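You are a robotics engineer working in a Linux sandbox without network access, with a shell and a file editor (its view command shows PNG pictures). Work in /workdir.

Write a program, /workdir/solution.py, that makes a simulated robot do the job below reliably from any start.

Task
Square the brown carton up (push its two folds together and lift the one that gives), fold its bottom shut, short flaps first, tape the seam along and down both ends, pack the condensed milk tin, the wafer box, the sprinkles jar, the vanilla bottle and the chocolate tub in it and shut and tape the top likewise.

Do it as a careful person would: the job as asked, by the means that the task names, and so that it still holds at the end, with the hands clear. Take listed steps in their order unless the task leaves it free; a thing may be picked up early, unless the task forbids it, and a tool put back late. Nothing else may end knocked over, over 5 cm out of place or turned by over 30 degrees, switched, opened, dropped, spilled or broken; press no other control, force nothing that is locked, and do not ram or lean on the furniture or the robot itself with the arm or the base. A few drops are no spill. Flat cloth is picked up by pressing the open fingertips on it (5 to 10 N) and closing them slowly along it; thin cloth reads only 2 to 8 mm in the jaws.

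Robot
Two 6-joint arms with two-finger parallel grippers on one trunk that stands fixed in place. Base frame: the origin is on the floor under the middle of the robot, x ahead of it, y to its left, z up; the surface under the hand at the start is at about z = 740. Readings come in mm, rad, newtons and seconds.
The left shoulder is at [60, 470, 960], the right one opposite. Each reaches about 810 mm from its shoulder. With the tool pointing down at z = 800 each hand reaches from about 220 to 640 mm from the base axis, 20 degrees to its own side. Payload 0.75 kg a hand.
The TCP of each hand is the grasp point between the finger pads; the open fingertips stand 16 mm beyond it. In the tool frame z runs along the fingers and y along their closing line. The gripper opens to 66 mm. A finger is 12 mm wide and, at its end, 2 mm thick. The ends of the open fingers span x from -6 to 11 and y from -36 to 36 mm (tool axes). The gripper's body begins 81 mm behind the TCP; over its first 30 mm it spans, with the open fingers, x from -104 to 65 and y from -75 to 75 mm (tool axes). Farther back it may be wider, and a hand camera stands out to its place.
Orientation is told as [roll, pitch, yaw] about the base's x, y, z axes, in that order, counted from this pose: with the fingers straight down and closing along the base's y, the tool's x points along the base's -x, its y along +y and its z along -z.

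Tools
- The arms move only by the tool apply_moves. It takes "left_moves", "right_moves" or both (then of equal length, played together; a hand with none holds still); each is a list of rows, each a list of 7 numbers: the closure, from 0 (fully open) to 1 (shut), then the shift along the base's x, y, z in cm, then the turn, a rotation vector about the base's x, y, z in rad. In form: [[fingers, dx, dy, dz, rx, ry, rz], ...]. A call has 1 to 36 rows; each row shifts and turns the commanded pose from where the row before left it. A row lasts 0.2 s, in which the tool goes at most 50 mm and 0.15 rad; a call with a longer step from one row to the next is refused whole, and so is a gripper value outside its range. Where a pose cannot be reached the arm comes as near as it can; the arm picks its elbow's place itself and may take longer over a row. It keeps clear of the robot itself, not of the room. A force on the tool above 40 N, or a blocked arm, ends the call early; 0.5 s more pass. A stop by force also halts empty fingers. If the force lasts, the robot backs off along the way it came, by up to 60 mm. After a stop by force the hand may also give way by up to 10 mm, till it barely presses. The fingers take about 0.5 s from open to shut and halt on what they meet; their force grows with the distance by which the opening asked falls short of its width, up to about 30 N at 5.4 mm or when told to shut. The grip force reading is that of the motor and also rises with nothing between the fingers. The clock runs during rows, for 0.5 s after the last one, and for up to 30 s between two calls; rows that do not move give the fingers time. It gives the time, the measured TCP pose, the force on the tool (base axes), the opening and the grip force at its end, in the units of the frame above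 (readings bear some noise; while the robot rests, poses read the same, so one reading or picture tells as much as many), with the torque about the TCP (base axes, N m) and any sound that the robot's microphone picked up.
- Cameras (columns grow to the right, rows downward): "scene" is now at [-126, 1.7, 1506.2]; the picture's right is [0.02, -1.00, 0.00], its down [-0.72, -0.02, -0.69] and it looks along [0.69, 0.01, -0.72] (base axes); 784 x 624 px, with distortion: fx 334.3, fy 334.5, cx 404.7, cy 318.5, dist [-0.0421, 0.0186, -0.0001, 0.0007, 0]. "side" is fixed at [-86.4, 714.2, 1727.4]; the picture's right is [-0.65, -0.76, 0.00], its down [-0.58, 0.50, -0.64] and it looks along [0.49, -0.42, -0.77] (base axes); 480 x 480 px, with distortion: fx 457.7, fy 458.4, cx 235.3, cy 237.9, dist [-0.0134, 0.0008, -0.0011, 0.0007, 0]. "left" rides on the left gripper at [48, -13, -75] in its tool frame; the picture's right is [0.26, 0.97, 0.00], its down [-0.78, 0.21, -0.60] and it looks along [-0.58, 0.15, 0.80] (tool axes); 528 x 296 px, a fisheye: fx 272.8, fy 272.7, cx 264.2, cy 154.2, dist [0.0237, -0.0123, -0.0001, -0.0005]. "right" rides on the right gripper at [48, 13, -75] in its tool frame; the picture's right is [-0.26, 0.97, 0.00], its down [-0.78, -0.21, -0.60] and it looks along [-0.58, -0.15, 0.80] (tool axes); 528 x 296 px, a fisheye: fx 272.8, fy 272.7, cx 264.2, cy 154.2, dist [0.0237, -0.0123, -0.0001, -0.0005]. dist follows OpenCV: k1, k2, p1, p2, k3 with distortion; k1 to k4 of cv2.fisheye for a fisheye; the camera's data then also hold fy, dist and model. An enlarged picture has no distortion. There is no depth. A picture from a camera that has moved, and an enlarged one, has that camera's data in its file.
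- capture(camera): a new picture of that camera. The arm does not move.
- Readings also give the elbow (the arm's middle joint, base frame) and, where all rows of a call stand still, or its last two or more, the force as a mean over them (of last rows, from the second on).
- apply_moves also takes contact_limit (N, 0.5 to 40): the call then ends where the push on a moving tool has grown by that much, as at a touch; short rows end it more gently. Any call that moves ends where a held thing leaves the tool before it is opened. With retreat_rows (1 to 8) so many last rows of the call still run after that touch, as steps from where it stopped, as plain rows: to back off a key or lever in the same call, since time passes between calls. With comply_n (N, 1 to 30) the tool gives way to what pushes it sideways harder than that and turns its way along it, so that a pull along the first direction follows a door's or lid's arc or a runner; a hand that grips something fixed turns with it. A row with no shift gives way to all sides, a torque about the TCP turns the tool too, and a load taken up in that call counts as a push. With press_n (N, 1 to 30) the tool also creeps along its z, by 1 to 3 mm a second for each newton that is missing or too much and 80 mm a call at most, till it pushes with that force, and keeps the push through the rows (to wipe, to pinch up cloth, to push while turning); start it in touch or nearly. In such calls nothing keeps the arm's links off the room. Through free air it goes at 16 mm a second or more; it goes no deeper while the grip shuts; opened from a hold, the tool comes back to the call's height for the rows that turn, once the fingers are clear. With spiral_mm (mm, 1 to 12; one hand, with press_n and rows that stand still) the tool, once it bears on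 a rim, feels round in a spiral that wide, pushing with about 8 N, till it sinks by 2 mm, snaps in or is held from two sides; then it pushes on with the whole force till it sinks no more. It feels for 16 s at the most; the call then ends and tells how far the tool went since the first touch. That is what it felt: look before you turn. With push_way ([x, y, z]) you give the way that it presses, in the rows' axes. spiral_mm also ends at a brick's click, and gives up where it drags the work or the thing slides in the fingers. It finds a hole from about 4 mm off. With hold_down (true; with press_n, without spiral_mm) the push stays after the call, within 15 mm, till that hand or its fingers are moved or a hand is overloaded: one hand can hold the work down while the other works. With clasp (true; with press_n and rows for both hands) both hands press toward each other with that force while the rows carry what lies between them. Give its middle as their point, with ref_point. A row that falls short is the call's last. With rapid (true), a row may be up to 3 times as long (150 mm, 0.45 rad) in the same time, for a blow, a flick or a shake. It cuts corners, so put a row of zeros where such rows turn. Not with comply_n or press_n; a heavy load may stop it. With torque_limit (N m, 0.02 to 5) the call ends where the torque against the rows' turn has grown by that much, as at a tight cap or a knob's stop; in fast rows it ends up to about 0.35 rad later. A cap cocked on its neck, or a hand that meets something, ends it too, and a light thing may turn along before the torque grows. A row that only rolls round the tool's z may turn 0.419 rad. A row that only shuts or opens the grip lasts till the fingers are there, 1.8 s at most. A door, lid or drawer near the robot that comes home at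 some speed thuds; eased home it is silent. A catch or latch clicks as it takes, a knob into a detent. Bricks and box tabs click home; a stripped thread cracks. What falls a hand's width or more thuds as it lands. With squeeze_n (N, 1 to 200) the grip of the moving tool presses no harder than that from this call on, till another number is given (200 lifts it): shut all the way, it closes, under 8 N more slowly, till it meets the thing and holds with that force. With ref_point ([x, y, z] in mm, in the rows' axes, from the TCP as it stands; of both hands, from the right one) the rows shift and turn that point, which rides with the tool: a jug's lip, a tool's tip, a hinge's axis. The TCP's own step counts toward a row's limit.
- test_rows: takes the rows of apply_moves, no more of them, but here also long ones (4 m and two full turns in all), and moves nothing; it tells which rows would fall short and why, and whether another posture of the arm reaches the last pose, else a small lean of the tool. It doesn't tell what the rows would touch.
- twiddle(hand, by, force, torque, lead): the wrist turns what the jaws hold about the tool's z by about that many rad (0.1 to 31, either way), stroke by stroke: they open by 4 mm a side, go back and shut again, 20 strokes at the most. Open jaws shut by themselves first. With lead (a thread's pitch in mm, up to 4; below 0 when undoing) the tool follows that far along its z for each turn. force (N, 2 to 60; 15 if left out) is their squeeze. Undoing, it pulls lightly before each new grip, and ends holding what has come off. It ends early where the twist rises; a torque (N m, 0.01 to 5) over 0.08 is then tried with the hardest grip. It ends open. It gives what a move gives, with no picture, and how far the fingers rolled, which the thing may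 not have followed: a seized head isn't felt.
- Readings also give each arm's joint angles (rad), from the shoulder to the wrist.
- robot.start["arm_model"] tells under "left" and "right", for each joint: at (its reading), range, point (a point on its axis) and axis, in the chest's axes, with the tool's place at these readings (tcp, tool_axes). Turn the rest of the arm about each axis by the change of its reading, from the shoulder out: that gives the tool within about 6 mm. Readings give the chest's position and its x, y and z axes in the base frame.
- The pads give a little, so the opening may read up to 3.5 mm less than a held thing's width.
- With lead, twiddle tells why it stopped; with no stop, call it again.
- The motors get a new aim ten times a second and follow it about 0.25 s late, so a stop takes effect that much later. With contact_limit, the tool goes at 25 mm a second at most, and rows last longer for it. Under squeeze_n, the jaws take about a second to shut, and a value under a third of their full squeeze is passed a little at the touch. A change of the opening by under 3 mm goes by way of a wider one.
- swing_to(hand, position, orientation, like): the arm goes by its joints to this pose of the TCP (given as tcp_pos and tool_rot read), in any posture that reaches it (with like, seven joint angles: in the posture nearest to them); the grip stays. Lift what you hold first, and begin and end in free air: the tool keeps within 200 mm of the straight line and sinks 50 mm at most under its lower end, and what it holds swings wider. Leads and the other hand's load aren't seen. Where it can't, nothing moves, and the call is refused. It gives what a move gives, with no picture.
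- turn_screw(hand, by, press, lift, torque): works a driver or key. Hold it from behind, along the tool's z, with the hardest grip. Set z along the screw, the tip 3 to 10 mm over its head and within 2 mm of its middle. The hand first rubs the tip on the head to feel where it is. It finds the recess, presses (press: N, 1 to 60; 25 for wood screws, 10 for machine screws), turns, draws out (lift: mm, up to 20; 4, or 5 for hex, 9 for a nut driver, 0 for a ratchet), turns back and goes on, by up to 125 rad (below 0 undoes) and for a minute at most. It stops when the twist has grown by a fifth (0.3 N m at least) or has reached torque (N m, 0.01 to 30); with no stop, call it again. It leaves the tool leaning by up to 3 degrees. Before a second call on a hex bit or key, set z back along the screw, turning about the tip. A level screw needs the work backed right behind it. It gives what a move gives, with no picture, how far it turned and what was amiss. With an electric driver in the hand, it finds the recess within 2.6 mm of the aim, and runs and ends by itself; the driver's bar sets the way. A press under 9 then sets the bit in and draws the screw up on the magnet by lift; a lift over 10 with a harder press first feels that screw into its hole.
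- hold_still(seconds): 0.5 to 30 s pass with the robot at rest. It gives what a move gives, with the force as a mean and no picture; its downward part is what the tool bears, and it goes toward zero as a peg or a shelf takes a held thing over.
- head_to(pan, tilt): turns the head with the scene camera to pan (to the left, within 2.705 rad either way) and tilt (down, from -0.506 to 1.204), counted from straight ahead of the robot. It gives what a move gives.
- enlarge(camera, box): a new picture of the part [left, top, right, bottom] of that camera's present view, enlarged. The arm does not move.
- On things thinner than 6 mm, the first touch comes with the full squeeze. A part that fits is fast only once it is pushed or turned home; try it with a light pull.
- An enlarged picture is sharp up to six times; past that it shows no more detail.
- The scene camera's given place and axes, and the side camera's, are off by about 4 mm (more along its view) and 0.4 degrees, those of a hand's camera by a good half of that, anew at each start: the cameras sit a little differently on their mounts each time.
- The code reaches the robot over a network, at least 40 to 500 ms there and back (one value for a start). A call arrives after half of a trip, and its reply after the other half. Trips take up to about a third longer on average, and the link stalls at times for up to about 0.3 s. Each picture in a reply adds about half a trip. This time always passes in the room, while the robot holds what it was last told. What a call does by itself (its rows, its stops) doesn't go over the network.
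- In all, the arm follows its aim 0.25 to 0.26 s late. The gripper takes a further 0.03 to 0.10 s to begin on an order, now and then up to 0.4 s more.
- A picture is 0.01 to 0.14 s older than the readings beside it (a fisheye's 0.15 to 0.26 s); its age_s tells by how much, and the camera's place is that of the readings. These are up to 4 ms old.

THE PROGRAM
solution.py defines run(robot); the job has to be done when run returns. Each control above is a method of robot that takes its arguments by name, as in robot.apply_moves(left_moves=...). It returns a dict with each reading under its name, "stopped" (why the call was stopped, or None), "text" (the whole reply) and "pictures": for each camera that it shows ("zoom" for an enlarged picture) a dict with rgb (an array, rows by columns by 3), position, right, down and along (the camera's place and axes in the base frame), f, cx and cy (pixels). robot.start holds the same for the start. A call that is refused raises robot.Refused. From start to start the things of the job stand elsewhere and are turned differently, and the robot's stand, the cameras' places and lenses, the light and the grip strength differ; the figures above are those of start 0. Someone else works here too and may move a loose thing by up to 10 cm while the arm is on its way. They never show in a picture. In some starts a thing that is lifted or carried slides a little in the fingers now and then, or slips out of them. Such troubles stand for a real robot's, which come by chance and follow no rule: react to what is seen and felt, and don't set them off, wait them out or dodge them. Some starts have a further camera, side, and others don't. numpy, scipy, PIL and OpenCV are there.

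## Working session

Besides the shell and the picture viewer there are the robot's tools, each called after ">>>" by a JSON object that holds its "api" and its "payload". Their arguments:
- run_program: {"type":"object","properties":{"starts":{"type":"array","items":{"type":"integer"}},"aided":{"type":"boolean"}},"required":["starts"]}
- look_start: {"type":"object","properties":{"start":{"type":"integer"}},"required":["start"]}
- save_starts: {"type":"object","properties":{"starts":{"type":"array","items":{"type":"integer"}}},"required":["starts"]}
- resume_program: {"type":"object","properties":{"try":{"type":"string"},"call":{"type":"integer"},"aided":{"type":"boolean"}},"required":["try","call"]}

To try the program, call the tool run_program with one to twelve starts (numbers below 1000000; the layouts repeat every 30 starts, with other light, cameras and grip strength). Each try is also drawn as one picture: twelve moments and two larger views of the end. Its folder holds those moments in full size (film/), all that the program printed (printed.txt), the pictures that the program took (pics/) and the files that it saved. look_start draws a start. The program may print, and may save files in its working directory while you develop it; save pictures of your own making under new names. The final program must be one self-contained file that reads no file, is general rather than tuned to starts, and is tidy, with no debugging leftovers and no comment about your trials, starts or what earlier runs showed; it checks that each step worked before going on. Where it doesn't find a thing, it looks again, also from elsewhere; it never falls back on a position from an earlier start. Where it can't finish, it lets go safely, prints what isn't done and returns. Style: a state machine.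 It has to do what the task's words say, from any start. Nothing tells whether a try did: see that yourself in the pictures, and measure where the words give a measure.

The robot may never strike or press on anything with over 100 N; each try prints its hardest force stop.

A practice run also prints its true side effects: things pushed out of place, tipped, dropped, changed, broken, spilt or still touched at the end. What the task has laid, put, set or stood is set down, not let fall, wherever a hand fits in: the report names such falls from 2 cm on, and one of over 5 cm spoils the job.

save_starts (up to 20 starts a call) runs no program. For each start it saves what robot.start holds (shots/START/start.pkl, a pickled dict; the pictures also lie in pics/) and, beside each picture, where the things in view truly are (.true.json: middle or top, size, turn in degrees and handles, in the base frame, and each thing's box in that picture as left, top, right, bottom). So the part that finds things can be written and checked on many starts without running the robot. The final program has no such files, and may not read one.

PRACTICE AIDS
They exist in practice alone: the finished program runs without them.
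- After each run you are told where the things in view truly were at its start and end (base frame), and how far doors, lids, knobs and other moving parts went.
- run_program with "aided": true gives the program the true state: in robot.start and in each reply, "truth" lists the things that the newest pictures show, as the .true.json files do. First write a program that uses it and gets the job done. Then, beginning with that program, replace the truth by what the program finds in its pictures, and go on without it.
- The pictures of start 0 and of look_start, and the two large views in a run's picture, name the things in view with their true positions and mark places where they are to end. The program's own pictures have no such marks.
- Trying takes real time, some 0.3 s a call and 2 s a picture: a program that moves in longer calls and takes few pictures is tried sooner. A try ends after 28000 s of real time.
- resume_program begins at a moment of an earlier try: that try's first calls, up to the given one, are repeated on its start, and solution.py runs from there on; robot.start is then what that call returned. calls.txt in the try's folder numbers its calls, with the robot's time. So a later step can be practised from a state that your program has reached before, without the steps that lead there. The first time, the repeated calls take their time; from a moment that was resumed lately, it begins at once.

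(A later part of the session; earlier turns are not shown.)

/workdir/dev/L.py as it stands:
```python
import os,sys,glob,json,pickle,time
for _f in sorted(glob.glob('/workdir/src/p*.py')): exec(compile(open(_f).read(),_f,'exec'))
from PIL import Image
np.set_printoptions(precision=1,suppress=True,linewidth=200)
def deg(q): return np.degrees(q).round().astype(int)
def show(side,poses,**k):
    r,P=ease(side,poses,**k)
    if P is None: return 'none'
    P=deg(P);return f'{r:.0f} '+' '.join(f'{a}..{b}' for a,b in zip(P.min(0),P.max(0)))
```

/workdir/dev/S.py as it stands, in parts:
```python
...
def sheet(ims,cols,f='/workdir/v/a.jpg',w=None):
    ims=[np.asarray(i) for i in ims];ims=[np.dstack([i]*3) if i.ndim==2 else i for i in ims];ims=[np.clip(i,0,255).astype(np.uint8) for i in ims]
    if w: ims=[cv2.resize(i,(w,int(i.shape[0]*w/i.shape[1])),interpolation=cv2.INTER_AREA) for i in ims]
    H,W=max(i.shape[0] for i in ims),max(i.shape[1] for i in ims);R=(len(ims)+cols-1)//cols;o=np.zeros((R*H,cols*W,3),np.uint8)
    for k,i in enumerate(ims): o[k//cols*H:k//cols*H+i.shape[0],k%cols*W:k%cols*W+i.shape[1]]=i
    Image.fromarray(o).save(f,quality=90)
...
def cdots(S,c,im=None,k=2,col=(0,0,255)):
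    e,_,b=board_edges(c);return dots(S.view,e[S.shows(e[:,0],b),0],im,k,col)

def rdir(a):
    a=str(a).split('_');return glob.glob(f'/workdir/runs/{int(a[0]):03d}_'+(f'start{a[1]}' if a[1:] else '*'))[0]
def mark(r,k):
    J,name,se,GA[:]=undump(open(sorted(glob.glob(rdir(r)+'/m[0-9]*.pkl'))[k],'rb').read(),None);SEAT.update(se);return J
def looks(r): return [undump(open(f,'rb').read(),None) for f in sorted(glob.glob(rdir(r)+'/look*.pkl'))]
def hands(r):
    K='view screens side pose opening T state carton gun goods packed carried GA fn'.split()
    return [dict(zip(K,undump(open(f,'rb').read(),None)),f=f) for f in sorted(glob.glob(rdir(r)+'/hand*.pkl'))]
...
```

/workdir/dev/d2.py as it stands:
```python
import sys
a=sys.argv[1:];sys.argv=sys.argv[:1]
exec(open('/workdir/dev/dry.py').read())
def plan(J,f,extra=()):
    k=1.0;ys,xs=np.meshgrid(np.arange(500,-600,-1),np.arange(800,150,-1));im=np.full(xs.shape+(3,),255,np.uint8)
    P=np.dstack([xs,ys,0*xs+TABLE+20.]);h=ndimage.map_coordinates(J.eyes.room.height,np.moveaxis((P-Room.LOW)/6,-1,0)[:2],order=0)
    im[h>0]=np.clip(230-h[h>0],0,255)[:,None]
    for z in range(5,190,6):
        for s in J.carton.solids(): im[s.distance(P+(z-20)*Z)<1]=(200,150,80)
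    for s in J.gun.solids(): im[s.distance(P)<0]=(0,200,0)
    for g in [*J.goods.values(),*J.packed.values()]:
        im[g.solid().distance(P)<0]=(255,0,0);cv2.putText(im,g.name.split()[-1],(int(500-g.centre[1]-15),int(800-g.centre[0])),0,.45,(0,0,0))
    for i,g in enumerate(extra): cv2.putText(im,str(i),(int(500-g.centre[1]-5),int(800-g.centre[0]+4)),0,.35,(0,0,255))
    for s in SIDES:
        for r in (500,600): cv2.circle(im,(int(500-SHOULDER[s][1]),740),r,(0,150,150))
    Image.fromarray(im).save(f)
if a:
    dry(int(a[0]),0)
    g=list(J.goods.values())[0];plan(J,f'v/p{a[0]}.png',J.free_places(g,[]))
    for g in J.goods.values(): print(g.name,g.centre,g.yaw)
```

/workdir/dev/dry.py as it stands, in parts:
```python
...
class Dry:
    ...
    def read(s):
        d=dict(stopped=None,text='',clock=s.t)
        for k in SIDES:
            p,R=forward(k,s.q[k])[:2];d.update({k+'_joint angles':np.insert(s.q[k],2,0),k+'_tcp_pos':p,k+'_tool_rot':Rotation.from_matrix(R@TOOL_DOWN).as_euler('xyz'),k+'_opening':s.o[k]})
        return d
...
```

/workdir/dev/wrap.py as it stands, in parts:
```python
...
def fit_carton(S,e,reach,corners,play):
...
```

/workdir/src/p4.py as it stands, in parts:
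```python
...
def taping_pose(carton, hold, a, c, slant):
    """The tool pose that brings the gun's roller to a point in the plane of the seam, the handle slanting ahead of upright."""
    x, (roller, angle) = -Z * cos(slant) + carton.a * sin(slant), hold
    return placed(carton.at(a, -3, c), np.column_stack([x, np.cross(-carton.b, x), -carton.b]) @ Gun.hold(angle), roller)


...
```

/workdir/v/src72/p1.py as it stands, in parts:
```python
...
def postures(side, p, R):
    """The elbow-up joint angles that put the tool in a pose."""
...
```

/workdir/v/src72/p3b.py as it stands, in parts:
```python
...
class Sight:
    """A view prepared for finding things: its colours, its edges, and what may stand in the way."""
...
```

```bash
cd /workdir && cat > /tmp/a.py <<'E'
exec(open('/workdir/dev/S.py').read())
L=looks('73_14');ims=[]
for k in (3,4):
    S,e,reach,cor,play,t,t0,st=L[k];S=[Sight(*s) for s in S];r,c=fit_carton(S,e,reach,cor,play);r2,c2=fit_carton(S,e,6,cor,play);print(st,r,c.pose-e.pose,r2,c2.pose-e.pose,t and t.pose-e.pose)
ims.append(cdots(S[0],c,k=1))
J=mark('73_20',4);h=[h for h in hands('73_20') if h['state']=='pack'][-1];ims.append(h['view'].rgb)
import re
ms=sorted(glob.glob(rdir('73_17')+'/m[0-9]*.pkl'));k=[k for k,f in enumerate(ms) if '_recover_' in f][0];J2=mark('73_17',k)
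for key in ((130,35,-35),(135,-48,-42),(122,-48,-42),(95,-48,-42),(95,-4,-42)): print([deg(q) for q in postures('right',*taping_pose(J2.carton,J2.hold,*key))])
sys.argv=sys.argv[:1];exec(open('/workdir/dev/d2.py').read())
plan(mark('73_20',4),'v/p20.png');plan(mark('73_16',37),'v/p16.png')
ims+=[np.array(Image.open(f'v/p{s}.png'))[:,:780] for s in (20,16)]
sheet(ims,2,w=780)
E
python3 /tmp/a.py
```

```text
make_room 0.43942984309715444 [0. 0. 0.] 0.43942984309715444 [0. 0. 0.] [-3.4 -0.4  0.4]
slide 0.3860535068224204 [-6.  -0.4  0. ] 0.3860535068224204 [-6.  -0.4  0. ] [-3.7 -0.2 -0. ]
[array([ -2,  41,  45,  47,  93, -37]), array([  -2,   41,   45, -133,  -93,  143])]
[array([ -5,  52,  46,  51,  91, -43]), array([  -5,   52,   46, -129,  -91,  137])]
[array([ -4,  49,  52,  51,  89, -45]), array([  -4,   49,   52, -129,  -89,  135])]
[array([ -2,  44,  62,  52,  84, -48]), array([  -2,   44,   62, -128,  -84,  132])]
[array([ -2,  41,  58,  52,  88, -43]), array([  -2,   41,   58, -128,  -88,  137])]
```

View /workdir/v/a.jpg

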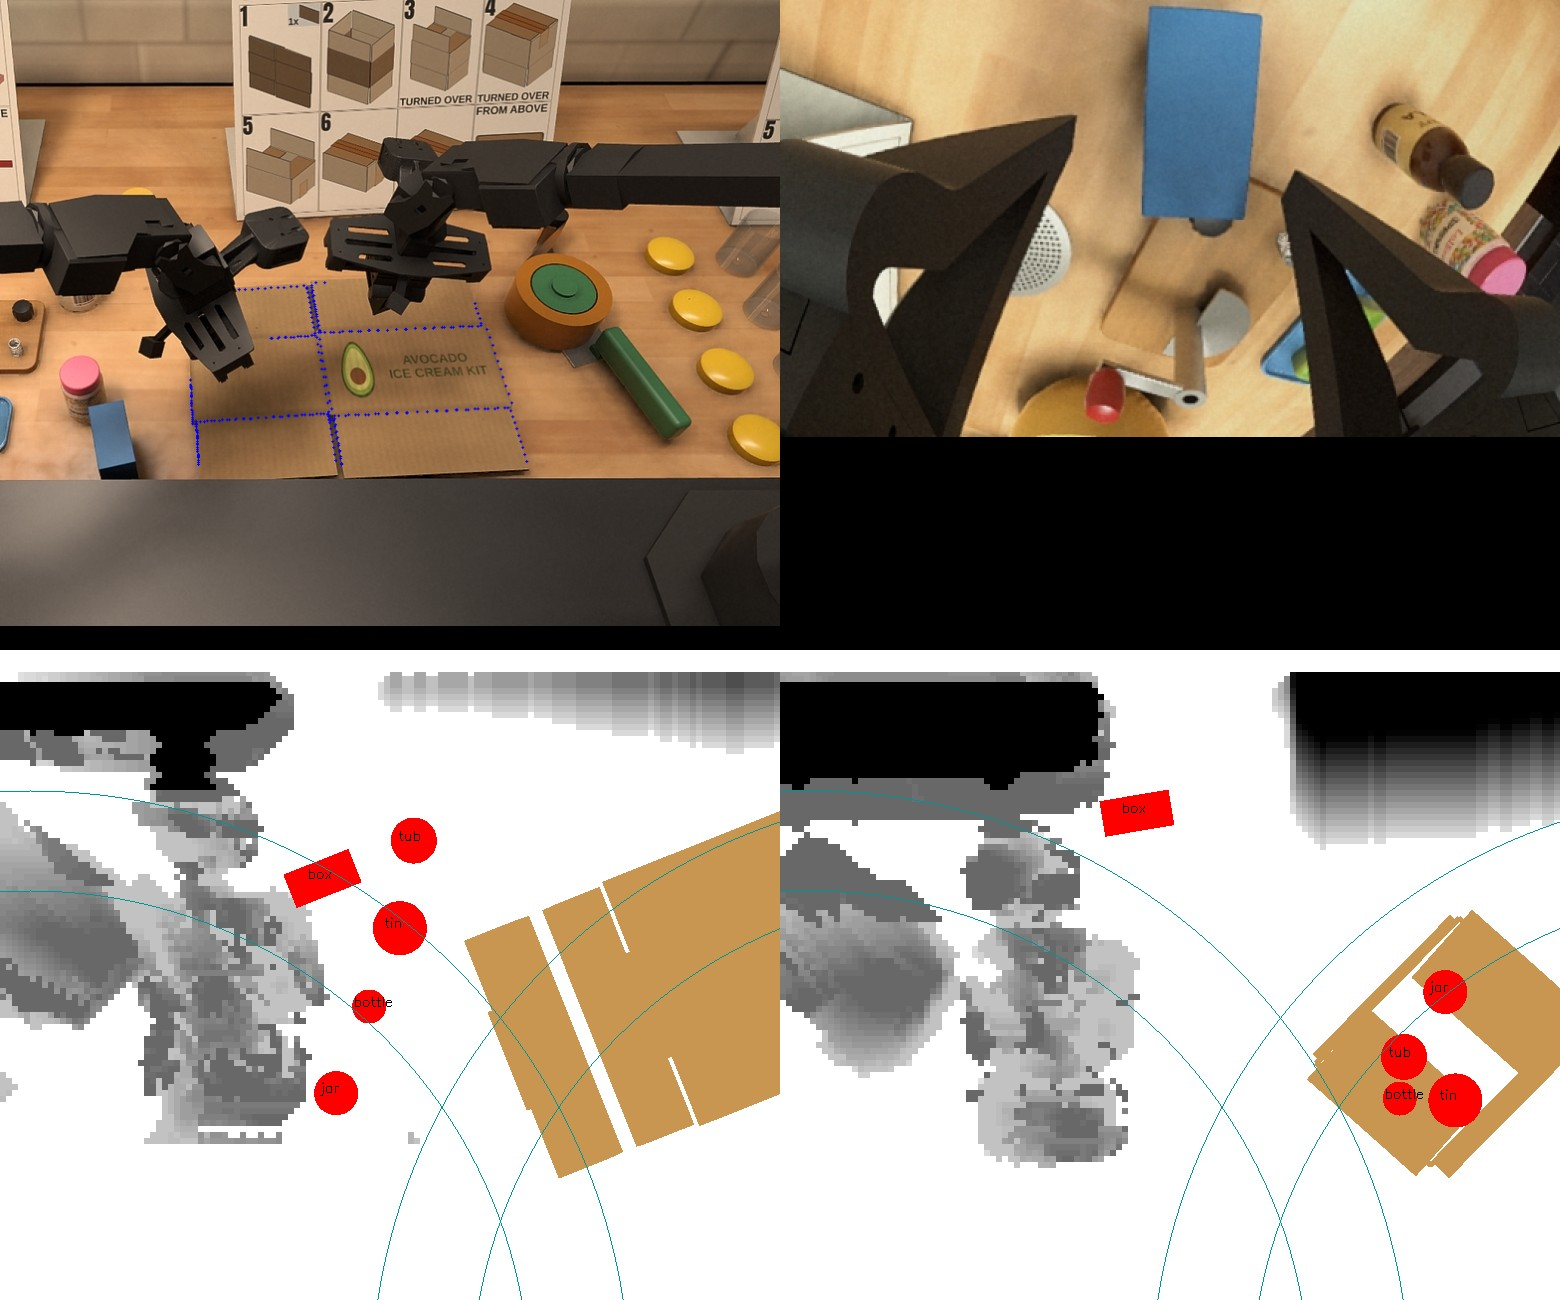

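```bash
cd /workdir && wc -l src/*.py && cat src/p5.py
```

```text
   144 src/p0.py
   343 src/p1.py
   136 src/p2.py
   147 src/p3.py
   373 src/p3b.py
   169 src/p3z.py
   233 src/p4.py
   800 src/p5.py
  2345 total


# ---------------------------------------------------------------- the job

FURNITURE = [Solid([550, 0, TABLE - 40], [340, 1000, 40])]
UNSEEN = [Solid([600, 0, 800], [400, 1000, 80]), Solid([800, 0, 900], [180, 1000, 150])]
REST = {'left': np.array([280.0, 430.0, 1080.0]), 'right': np.array([280.0, -520.0, 1080.0])}
MOST_STEPS, MOST_TROUBLES, MOST_REPEATS = 130, 16, 5
WIDE = 108
# The room asked for around a hand that takes a good. The map of the room errs on the safe side, so it may be cut into at need.
LEEWAYS = 6, 1, -6, -14
PAIRS = [BACK, FRONT], [NEAR, FAR]
SQUARE = range(84, 97, 3)
SHUT = dict.fromkeys(range(4), (85, 95))
SPRUNG = {**SHUT, BACK: (25, 95), FRONT: (25, 95)}


class Job:
    """The state machine. Each state is a method that does one step, checks it and returns the next state."""

    def __init__(self, robot):
        self.arms = Arms(robot)
        self.eyes = Eyes(robot, self.arms)
        self.carton = self.gun = self.gun_place = self.flat_place = self.place = None
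        self.goods, self.packed = {}, {}
        self.upright = self.shut = self.taped = False
        self.carried = self.missing = self.hold = None
        self.fold_height, self.leeway = 9.0, LEEWAYS[0]
        self.passes = self.regrips = 0

    # ---- helpers

    def station(self, upright, corner=90.0, flaps=(0, 0, 0, 0)):
        """The carton where both hands can work on it."""
        return Carton.standing(*self.place, -46, upright, corner, flaps)

    def opened(self):
        """The job as it will be when the carton stands open for packing."""
        later = copy.copy(self)
        later.carton = (self.carton if self.upright else self.station(True)).folded(dict.fromkeys(range(4), -60))
        return later

    def around(self, *but):
        """All that an arm may run into, but for some things."""
        if not self.carton:
            return UNSEEN
        things = [thing for thing in (self.carton, self.gun, self.eyes.room) if thing not in but]
        goods = [good.solid() for name, good in {**self.goods, **self.packed}.items() if name not in but]
        return FURNITURE + goods + [solid for thing in things for solid in thing.solids()]

    def begin(self, side, stroke, grip=None, but=()):
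        """Take a hand to the first pose of a stroke, in the posture that suits all of it."""
        path = ease(side, stroke)[1]
        if path is None:
            raise Trouble(f'the {side} arm cannot follow its stroke')
        self.arms.travel(side, path[0], self.around(*but), grip)

    def rest(self, *sides):
        for side in sides or SIDES:
            if norm(self.arms.pose(side)[0] - REST[side]) > 30:
                self.begin(side, [(REST[side], TOOL_DOWN)])

    def begin_both(self, strokes, grip):
        """Take both hands to their strokes; the one whose place is free goes first."""
        paths = {side: ease(side, strokes[side])[1] for side in SIDES}
        if any(path is None for path in paths.values()):
            raise Trouble('an arm cannot follow its stroke')
        room = {side: body(side, paths[side][0]).clearance([self.arms.body(OTHER[side])]) for side in SIDES}
        first = max(SIDES, key=room.get)
        if room[first] < 20:
            self.rest(OTHER[first])
        for side in (first, OTHER[first]):
            self.arms.travel(side, paths[side][0], self.around(), grip)

    def look(self, expected=None, flaps=None, corners=None, reach=12):
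        """Find the carton again. Flaps gives the least and the greatest angle of those flaps that have been moved."""
        expected, flaps = expected or self.carton, flaps or {}
        play = [np.ptp(flaps[k]) / 2 if k in flaps else 7.5 * (expected.c[2] > 0.5) for k in range(4)]
        expected = expected.folded({k: np.mean(span) for k, span in flaps.items()})
        self.carton = self.eyes.carton(expected, reach, [expected.corner] if corners is None else corners, play, [good.solid() for good in self.goods.values()])
        return self.carton

    def was_moved(self):
        """Tells whether the carton lies elsewhere than it did."""
        before = self.carton
        return norm(self.look(reach=WIDE).centre - before.centre) > 6

    # ---- finding things and making room

    def tour(self):
        """Shots of the table from all outlooks that are free."""
        shots = []
        for side in SIDES:
            for q in OUTLOOKS:
                if not self.carton or body(side, q).clearance(self.around()) > 20:
                    self.arms.travel(side, q, self.around(), 0)
                    shots.append(self.eyes.shot(side))
            for a in (-50, 50) if self.upright and side == 'right' else ():
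                self.begin(side, [(self.carton.at(a, 0, 90), leaning(-np.sign(a) * self.carton.a, 12, 180))], 0)
                shots.append(self.eyes.shot(side))
            self.rest(side)
        return shots

    def survey(self):
        """Look at the table with the head and from many sides with both hands."""
        self.arms.settle()
        self.rest()
        self.eyes.aim()
        self.carton, self.gun, self.goods = self.eyes.survey(self.tour())
        self.gun_place, roll = self.gun, self.gun.at(Gun.ROLL)[1]
        self.flat_place = Carton.lying(438, max(roll + 255, -240), -94)
        self.place = 405, max(roll + 225, -170)
        return self.make_room

    def swept(self):
        """The space near the table that the carton and the left hand will pass through before the goods are packed."""
        way, sliding = sliding_strokes(self.carton, self.flat_place, self.gun.solids())
        box = self.station(True)
        solids = [Solid(flat.centre, [177, 90, 132], flat.axes) for flat in way] + [
            Solid(box.centre, [LONG / 2 + a, SHORT / 2 + b, 90], box.axes) for a, b in ((68, 0), (0, 68))]
        for strokes in (sliding, joined(squaring_strokes(self.flat_place, 10), 'down', 'push', 'lift', 'open', 'ease', 'off'),
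                        joined(flipping_strokes(self.station(False), box)), *(spreading_strokes(box, flaps) for flaps in PAIRS)):
            path = ease('left', strokes['left'])[1]
            if path is not None:
                hand = body('left', path)
                low = hand.centres[..., 2] - hand.radii < TABLE + 100
                solids += [Balls(hand.centres[low], np.broadcast_to(hand.radii, low.shape)[low])] * bool(low.any())
        return solids

    def free_places(self, good, swept=(), more=0):
        """Places on the bare table that leave room around a good, first those near the right shoulder and far from the table's edge."""
        kind, spots = good.kind, grid(range(220, 660, 8), range(-150, 340, 8), [TABLE + good.kind.height])
        things = self.carton.solids() + [other.solid() for other in self.goods.values() if other is not good] + list(swept)
        ways = unit((spots - SHOULDER['right']) * LEVEL) * (kind.half[0] - 15) * (not kind.radius)
        rooms = [[self.eyes.room.bare_around(ends) + 12] + [solid.distance(ends - z * Z) + 4 * (solid in swept) for solid in things for z in (0, 50)]
                 for ends in (spots - ways, spots + ways)]
        room = np.min(rooms, (0, 1)) - (kind.radius or kind.half[1] + 4) - more
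        palm_room = np.min([solid.distance(spots + 80 * Z) for solid in self.opened().carton.solids()], 0)
        cost = np.interp(norm((spots - SHOULDER['right']) * LEVEL), [0, 620, 680], [0, 620, 780]) + 0.1 * norm(spots - good.centre)
        cost -= 3 * np.minimum(room, 30) + 1.5 * np.minimum(palm_room, 85) + 0.6 * np.minimum(spots[:, 0], 400)
        usable = (room > 15) & (palm_room > 25) & ((norm((spots - good.centre) * LEVEL) > 20) | (not good.stands))
        return [Good.standing(good.name, *spot[:2], 0 if kind.radius else bearing(spot - SHOULDER['right']))
                for spot in peaks(spots, (2000 - cost) * usable, 30, 22)]

    def make_room(self):
        """Move one of the goods that stand in the way of the work on the carton, or where the open carton would shut them off."""
        self.rest()
        self.look(reach=WIDE)
        self.gun = self.eyes.gun(self.gun)
        self.goods, swept, self.leeway = self.eyes.goods(self.goods, []), self.swept(), LEEWAYS[-1]
        hindering = sorted((good for good in self.goods.values() if gap(good, swept) < 7), key=lambda good: gap(good, swept))
        shut_off = [] if hindering else list(itertools.filterfalse(self.opened().handy, self.goods.values()))
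        for self.leeway, good in itertools.product(LEEWAYS, hindering + shut_off):
            if self.shift_good(good, self.free_places(good, swept), self.opened().handy):
                return self.make_room
        if hindering:
            raise Trouble(f'the {hindering[0].name} cannot be moved out of the way')
        return self.slide

    def slide(self):
        """Drag the flat carton to where both folds are in reach."""
        arms, flat, target = self.arms, self.carton, self.flat_place
        if (np.abs(flat.centre - target.centre) < [12, 9, 99]).all() and abs(flat.yaw - target.yaw) < 4:
            return self.square
        beyond = target.moved(target.pose + np.clip(target.pose - flat.pose, -3, 3))
        strokes = sliding_strokes(flat, beyond, self.gun.solids())[1]
        self.begin_both(strokes, 1)
        if self.was_moved():
            return self.make_room
        arms.move(**{side: strokes[side][1] for side in SIDES})
        arms.move(**{side: strokes[side][2] for side in SIDES}, speed=40)
        for side in SIDES:
            arms[side].press(12)
        arms.move(**{side: strokes[side][2:-1] for side in SIDES}, speed=50)
        for side in SIDES:
            arms[side].press(0)
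        arms.move(**{side: strokes[side][-1] for side in SIDES})
        self.look(target, reach=32)
        return self.slide

    # ---- setting the carton up

    def square(self):
        """Push the two folds together and lift the one that gives."""
        arms, flat = self.arms, self.carton

        def tip(side):
            p, R = arms.pose(side)
            return p + R @ TIP_EDGE

        phases = squaring_strokes(flat, self.fold_height)
        self.begin_both(joined(phases, 'down', 'push', 'lift', 'open'), 1)
        if self.was_moved():
            return self.make_room
        arms.move(**phases['down'], speed=60)
        print('   z', tip('left')[2] - TABLE, tip('right')[2] - TABLE)  #D
        phases = squaring_strokes(flat, 2 * self.fold_height + TABLE - tip('right')[2])
        arms.move(**phases['push'], speed=20)
        print('   D', norm(tip('right') - tip('left')))  #D
        if norm(tip('right') - tip('left')) < 333:
            self.fold_height -= 1.8
            arms.shift(left=70 * Z - 20 * flat.a, right=60 * Z + 10 * flat.a)
            self.look()
            return self.slide
        arms.move(**phases['lift'], speed=60)
        print('   D', norm(tip('right') - tip('left')))  #D
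        if self.look(flat.sheared(40), corners=(2, 30, 35, 40, 45)).corner < 20:
            self.fold_height += 1.3
            arms.move(**phases['lower'], speed=80)
            self.look()
            return self.slide
        for name, speed in (('open', 70), ('ease', 100), ('off', 150)):
            arms.move(**phases[name], speed=speed)
        if self.look(Carton.lying(*(flat.centre + 8 * flat.a)[:2], flat.yaw, 38), corners=range(2, 71, 4), reach=28).corner < 25:
            raise Trouble('the carton did not open')
        return self.stand

    def stand(self):
        """Take the opened carton by its upper bottom flap and stand it bottom up."""
        arms, tube = self.arms, self.carton
        target = self.station(False)
        target = target.moved(target.pose + [-14, 3, 0])
        stroke = easiest('right', [standing_stroke(tube, target, swivel) for swivel in (12, 16, 8, 20, 4)])
        self.begin('left', [placed(target.at(-270, 60, 120), leaning(target.a, 55))], 0)
        self.begin('right', stroke, 0)
        arms.move(right=stroke[1:4], speed=80)
        arms.move(right=(stroke[3][0] + 10 * Z, None, 1), rest=2)
        if not 1 < arms.opening('right') < 7:
            raise Trouble('the hand missed the flap')
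        arms.move(right=stroke[4:7], rest=2)
        arms.move(right=stroke[7:], speed=40)
        self.look(target, corners=tube.corner + np.array([-1, 1, 3]), reach=16)
        return self.fold_first_flap

    def fold_first_flap(self):
        """While the right hand holds the carton, fold its near short flap, which squares it and keeps it so."""
        held = self.carton
        shapes = [held.sheared(corner) for corner in np.linspace(held.corner, 90, 7)]
        self.carton = box = shapes[-1]
        keys = [(shapes[0], 0, 100, 35), (shapes[0], 0, 55, 25)] + [(shape, 0, 55, 4) for shape in shapes]
        keys += [(box, angle, 56 - angle / 10, 5) for angle in (10, 20, 30, 45, 60, 75, 90, 108)]
        stroke = [finger(shape.flap(NEAR, *key, -23), leaning(box.a, 55), -box.b) for shape, *key in keys]
        self.arms.move(left=stroke[:2])
        self.arms.move(left=stroke[2:], speed=50)
        self.arms.move(left=[finger(box.flap(NEAR, *key, -33), leaning(box.a, 55), -box.b) for key in ((80, 48, 15), (30, 55, 35), (0, -14, 20), (0, -14, 3))])
        if self.look(flaps={NEAR: (20, 90)}, corners=range(60, 94, 3)).corner < 78:
            raise Trouble('the carton is not square')
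        self.arms.move(right=(None, None, 0.5), rest=2)
        self.arms.move(right=(self.arms.goal('right')[0] + 70 * Z + 10 * box.a - 10 * box.b, turn(box.a, 14) @ leaning(-box.a, 10)))
        return self.fold_second_flap

    def fold_second_flap(self):
        """Fold the far short flap while the left hand backs the carton."""
        box = self.carton
        keys = [(0, 110, 27), (0, 56, 17)] + [(angle, 56 - angle / 12, 2) for angle in range(0, 106, 15)] + [(50, 56, 20)]
        stroke = [finger(box.flap(FAR, *key, -10), leaning(box.b, 8), box.a) for key in keys]
        self.arms.move(right=stroke[:2])
        self.arms.move(right=stroke[2:], speed=60)
        self.arms.move(left=[placed(box.at(-150, 0, height), leaning(box.a, 55)) for height in (0, 100)])
        self.look(flaps={NEAR: (20, 90), FAR: (20, 90)}, corners=SQUARE)
        return self.fold_short_flaps

    def fold_short_flaps(self):
        """Push both short flaps down at once, and end with a finger of the right hand on each."""
        arms, box = self.arms, self.carton
        near, far = np.linspace(np.minimum(box.flaps[:2], 65) - 5, [92, 76], 7).T
        left = [(near[0], 100, 40), (near[0], 50, 25)] + [(angle, 55 - angle / 6, 5) for angle in near]
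        left = [tip_on_flap(box, NEAR, leaning(box.a, 60), *key) for key in left]
        R = leaning(box.b, 8)
        right = [(far[0], 100, 32), (far[0], 58, 17)] + [(angle, np.interp(angle, [50, 76], [56, 63]), 2) for angle in far]
< truncated lines 281-524 >
...angle in turns if abs(a) > LONG / 2 - FLAP + 8 else ():
                place = Good.standing(good.name, *box.at(a, b, 0)[:2], box.yaw + angle, FLOOR)
                room = min(hand_room('right', grip_pose(place, grip), solids, kind.width + 8), gap(place, solids), 10)
                choices.append((room - 0.3 * norm(shift), place))
        for room, place in sorted(choices, key=lambda choice: -choice[0]):
            if ease('right', setting_stroke(place, grip, 150))[0] > 10:
                return room, place
        return -np.inf, None

    def packing(self, good, spare=0):
        """A grip with which the right hand can both take a good and set it into the carton, and the place there."""
        best = (self.leeway + spare) / 4, None
        for manner in manners(good, (15 if self.leeway > 0 else 40) - spare) if good.stands else ():
            for grip in {grip.axes[2, 0] > 1e-6: grip for grip in self.takings('right', good, manner, spare)[::-1]}.values():
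                room, place = self.into_carton(good, grip)
                if room > 4.5:
                    return grip, place
                if room > best[0]:
                    best = room, (grip, place)
        return best[1]

    def shift_good(self, good, places, suits):
        """Move a good to one of some places on the table that suits; tells whether a hand can do so."""
        solids, suited, standing = self.around(good.name), {}, all(place.stands for place in places)
        turns = good.yaw + np.array(sorted(range(-160, 181, 20), key=abs)) if standing else [0]
        if standing and not good.kind.radius:
            places, turns = [place.turned(angle) for place in places for angle in (0, 30, -30, 60, -60)], (0, 180)
        for manner, side in itertools.product(manners(good, 68 if standing else 140, (0, 10, -10)), SIDES):
            reach = UPPER + FORE + HAND * sin(abs(manner[0] - 90 * (not standing))) - 8
            near = [place for place in places if norm((place.centre - SHOULDER[side]) * LEVEL) < reach]
            for place, grip, angle in itertools.product(near, self.takings(side, good, manner)[:4] if near else [], turns):
                stroke = suited.get(place, True) and setting_stroke(place.turned(angle), grip)
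                if stroke and ease(side, stroke, solids, grip.opening)[0] > max(self.leeway + 2, 2):
                    suited[place] = suits(place)
                    if suited[place]:
                        if self.take(side, good, grip):
                            self.set_down(side, place.turned(angle), grip, 20, grip.opening)
                            self.goods[good.name] = place
                        return True
        return False

    def bring_near(self, good):
        """Stand a good where the right hand can pack it, or else bring it a step nearer to that; tells whether a hand can do so."""
        later, places = self.opened(), self.free_places(good)
        if self.shift_good(good, places, lambda place: later.packing(place, 5)):
            return True
        if good.stands:
            return not later.handy(good) and self.shift_good(good, places, later.handy)
        lying = [Good(good.name, place.centre * LEVEL + (good.centre[2] - good.floor + TABLE) * Z, good.axes) for place in self.free_places(good, more=18)]
        lying = [place.turned(bearing(SHOULDER[side] - place.centre) - good.yaw) for place in lying for side in SIDES]
        return self.shift_good(good, places, later.handy) or self.shift_good(good, lying, later.handy)

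    def take(self, side, good, grip):
        """Pick a good up, unless it turns out to stand elsewhere or slides in the fingers."""
        arms, width = self.arms, good.kind.width
        self.begin(side, taking_stroke(good, grip), 1 - grip.opening / 66)
        seen = self.eyes.at_hand(side, good)
        if not seen:
            self.missing = good.name
            raise Trouble(f'the {good.name} is not where it was')
        print('   take', side, good.name, grip.tilt, (seen.centre - good.centre)[:2], end='')  #D
        if norm(seen.centre - good.centre) > 8 or not (good.kind.radius and good.stands) and abs(wrap(seen.yaw - good.yaw, 180)) > 8:
            self.goods[good.name] = seen
            return False
        stroke = taking_stroke(Good(good.name, seen.centre, good.axes), grip)
        arms.move(**{side: stroke[:2]}, speed=70)
        arms.move(**{side: (None, None, 1)}, rest=2)
        if abs(arms.opening(side) - width + 1.5) > 5:
            self.release(side, stroke[0], grip.opening)
            raise Trouble(f'the hand missed the {good.name}')
        arms[side].held, self.carried = [held_balls(good, grip)], (good, grip)
        arms.move(**{side: stroke[2]}, speed=60)
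        if arms.opening(side) < 8:
            raise Trouble(f'the {good.name} has slipped from the hand')
        if good.stands and self.regrips < 2 and not self.eyes.in_hand(side, gripped(good, grip, arms.pose(side))):
            self.regrips += 1
            arms.move(**{side: blend(stroke[1], stroke[2], 0.5)}, speed=30)
            self.release(side, stroke[0], grip.opening)
            return False
        self.regrips = 0
        return True

    def release(self, side, pose, opening):
        """Let go of a good and draw the hand back to a pose."""
        self.arms[side].held, self.carried = [], None
        self.arms.move(**{side: (None, None, 1 - opening / 66)}, rest=2)
        self.arms.move(**{side: pose}, speed=100)

    def carry(self, side, name, stroke):
        """Take a held good to the start of a stroke: straight up, across as low as there is room, and down."""
        arms, start, best = self.arms, self.arms.goal(side), (-30, None)
        solids = TRUNK + self.around(name) + [arms.body(OTHER[side])]
        for across in carrying_strokes(start, stroke[0]):
            path = trace(side, [start, *across, *stroke], arms[side].q)
            if path is not None and margin(path).min() > 0.04 and np.abs(path[:, 4]).min() > 0.22:
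                path = trace(side, [start, *across, stroke[0]], arms[side].q)
                level = forward(side, path)[0][:, 2] > across[0][0][2] - 1
                room = body(side, path, arms.opening(side), arms[side].held).clearance(solids)
                room = (room - 10 * (level & np.roll(level, 1) & np.roll(level, -1)))[1:-1].min()
                if room > best[0]:
                    best = room, across
                if room > 2:
                    break
        if best[0] <= 2:
            with contextlib.suppress(Blocked if best[1] else ()):
                return self.begin(side, stroke, but=[name])
        arms.move(**{side: best[1][0]}, speed=90)
        arms.move(**{side: best[1][1:] + stroke[:1]})

    def set_down(self, side, place, grip, height, opening):
        """Lower a held good from a height onto a place and let go. One that has slid down to its lid hangs lower."""
        arms, kind = self.arms, place.kind
        self.carry(side, place.name, setting_stroke(place, grip, height))
        if arms.opening(side) < kind.width - 8:
            grip = grip._replace(point=grip.point + kind.depth * Z)
        stroke = setting_stroke(place, grip)
        arms.move(**{side: stroke[1]}, speed=110)
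        arms.move(**{side: stroke[2]}, speed=30)
        if arms.opening(side) < 8:
            raise Trouble(f'the {place.name} has slipped from the hand')
        if height > 100 and arms.pose(side)[0][2] > stroke[2][0][2] + 20:
            raise Trouble(f'the {place.name} does not go down into its place')
        self.release(side, stroke[0], opening)

    def pack(self):
        """Set the next good into the carton, or bring one into the right hand's reach."""
        self.rest()
        self.look()
        if not self.goods:
            return self.raise_flaps
        self.goods = self.eyes.goods(self.goods, self.carton.solids())
        for self.leeway in LEEWAYS:
            for good in self.goods.values():
                plan = self.packing(good)
                if plan:
                    if self.take('right', good, plan[0]):
                        self.stow(*plan)
                    return self.pack
            if any(map(self.bring_near, list(self.goods.values()))):
                return self.pack
        for name in [name for name, good in self.goods.items() if good.floor > TABLE + BOARD]:
            self.packed[name] = self.goods.pop(name)
        return self.raise_flaps

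    def fetch(self):
        """With the flaps raised, bring out a good that they kept the hands from."""
        self.rest()
        self.goods = self.eyes.goods(self.goods, self.carton.solids())
        for self.leeway, good in itertools.product(LEEWAYS, self.goods.values()):
            if self.bring_near(good):
                return self.spread if self.opened().handy(self.goods[good.name]) else self.fetch
        self.missing = next(iter(self.goods))
        raise Trouble(f'no hand can get at the {self.missing}')

    def stow(self, grip, place):
        """Set the good in the right hand into the carton, and see that it stands there."""
        self.set_down('right', place, grip, 150, place.kind.width + 8)
        seen = self.eyes.in_carton(place)
        self.packed[place.name] = seen or place
        del self.goods[place.name]
        self.arms.shift(right=60 * Z)
        if not seen:
            self.missing = place.name
            raise Trouble(f'the {place.name} is not to be seen in the carton')

    def raise_flaps(self):
        """Bring the spread flaps upright again, two opposite ones at a time."""
        for flaps in PAIRS:
            if min(self.carton.flaps[flaps]) < -20:
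                strokes = raising_strokes(self.carton, flaps)
                self.begin_both(strokes, 1)
                self.arms.move(**strokes, speed=80)
                self.look(flaps=dict.fromkeys(flaps, (-70, 50)))
                return self.raise_flaps
        return self.fetch if self.goods else self.centre if self.astray() else self.fold_short_flaps

    def finish(self):
        self.rest()

    # ---- after a mishap

    def back_off(self, side):
        """Draw a hand back from what it may be touching."""
        p, R = self.arms.goal(side)
        for way in (50 * Z - 25 * R[:, 2], 40 * Z, -30 * R[:, 2]):
            if p[2] < TABLE + 300 and trace(side, [(p, R), (p + way, R)], self.arms[side].q) is not None:
                return self.arms.shift(**{side: way}, speed=60)

    def let_go(self):
        """Put back what the hands still hold, and take both out of the way."""
        arms = self.arms
        for side in SIDES:
            arms[side].press(0)
        arms.settle()
        for side in SIDES:
            if arms.opening(side) < 8 and (arms[side].held or arms.opening(side) > 1):
                if arms[side].held and self.carried:
                    self.missing, self.carried = self.carried[0].name, None
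                arms[side].held = []
                arms.move(**{side: (None, None, 0.6)}, rest=2)
            self.back_off(side)
            if arms[side].held and self.carried:
                self.set_down(side, *self.carried, 20, self.carried[1].opening)
            elif arms[side].held:
                self.bear_gun(3.7)
                self.lay_gun_down()
        self.rest()

    def recover(self):
        """Let go, find the carton and the tape gun again, and go on with the step that the carton's shape calls for."""
        self.let_go()
        if not self.carton:
            return self.survey
        self.gun = self.eyes.gun(self.gun)
        if self.carton.c[2] < 0.5:
            box = self.look(corners=range(2, 71, 6), reach=WIDE)
            return self.search if self.missing else self.stand if box.corner > 25 else self.make_room
        if self.shut:
            self.look(flaps=SPRUNG, reach=WIDE)
            return self.check_tape
        self.look(reach=WIDE)
        box = self.look(flaps=dict.fromkeys(range(4), (-90, 100)), corners=SQUARE if self.upright else range(24, 97, 6), reach=32)
        if self.missing:
            return self.search
        if box.corner < 78 or not self.upright and max(box.flaps[:2]) < 25:
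            return self.stand
        if self.upright and self.goods:
            return self.spread
        if box.flaps[BACK] > 18 and min(box.flaps[:2]) > 70:
            self.begin('right', [placed(box.at(0, -20, 90), leaning(box.b, 8))], 0)
            return self.fold_long_flaps
        return self.raise_flaps

    def search(self):
        """Look everywhere for the good that has gone missing."""
        name = self.missing
        others = [good.solid() for good in {**self.goods, **self.packed}.values() if good.name != name] + self.gun.solids()
        rating, good = self.eyes.anywhere(name, [], self.carton, others)
        if rating < 0.3:
            rating, good = self.eyes.anywhere(name, self.tour(), self.carton, others)
        if rating < 0.15:
            raise Trouble(f'the {name} is not to be seen')
        stays_packed = self.packed.pop(name, None) and good.floor > TABLE + BOARD
        (self.packed if stays_packed else self.goods)[name], self.missing = good, None
        return self.spread if self.upright else self.make_room

    def astray(self):
        """Tells whether the carton stands too far from its station for the hands to work on it."""
        off = self.carton.pose - self.station(self.upright).pose
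        return norm(off[:2]) > 20 or abs(off[2]) > 4.5

    def centre(self):
        """Bring the carton back to its station."""
        target = self.carton.moved(self.station(self.upright).pose)
        strokes = centring_strokes(self.carton, target)
        self.begin_both(strokes, 0)
        self.arms.move(**strokes, speed=45)
        self.look(target, reach=32)
        return self.check_tape if self.shut else self.fold_short_flaps

    def undone(self):
        """The parts of the job that are still to do."""
        parts = ['square the carton up', 'fold its bottom shut', 'tape its bottom', 'pack the ' + ', the '.join(self.goods or GOODS),
                 'fold its top shut', 'tape its top']
        if self.upright:
            return parts[4 - bool(self.goods) + self.shut + self.taped:]
        return parts[bool(self.carton and self.carton.corner > 78) + self.shut + self.taped:]


def run(robot):
    job = Job(robot)
    state, troubles = job.survey, []
    for _ in range(MOST_STEPS):
        try:
            state = state()
        except (Trouble, robot.Refused) as trouble:
            print(f'{state.__name__}: {trouble}')
            troubles.append(str(trouble))
            state = job.recover if len(troubles) < MOST_TROUBLES and troubles.count(str(trouble)) < MOST_REPEATS else None
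        if not state:
            break
    if job.undone():
        with contextlib.suppress(Trouble, robot.Refused):
            job.let_go()
        print('Not done: ' + '; '.join(job.undone()) + '.')
    else:
        print('The carton is packed, shut and taped.')
```

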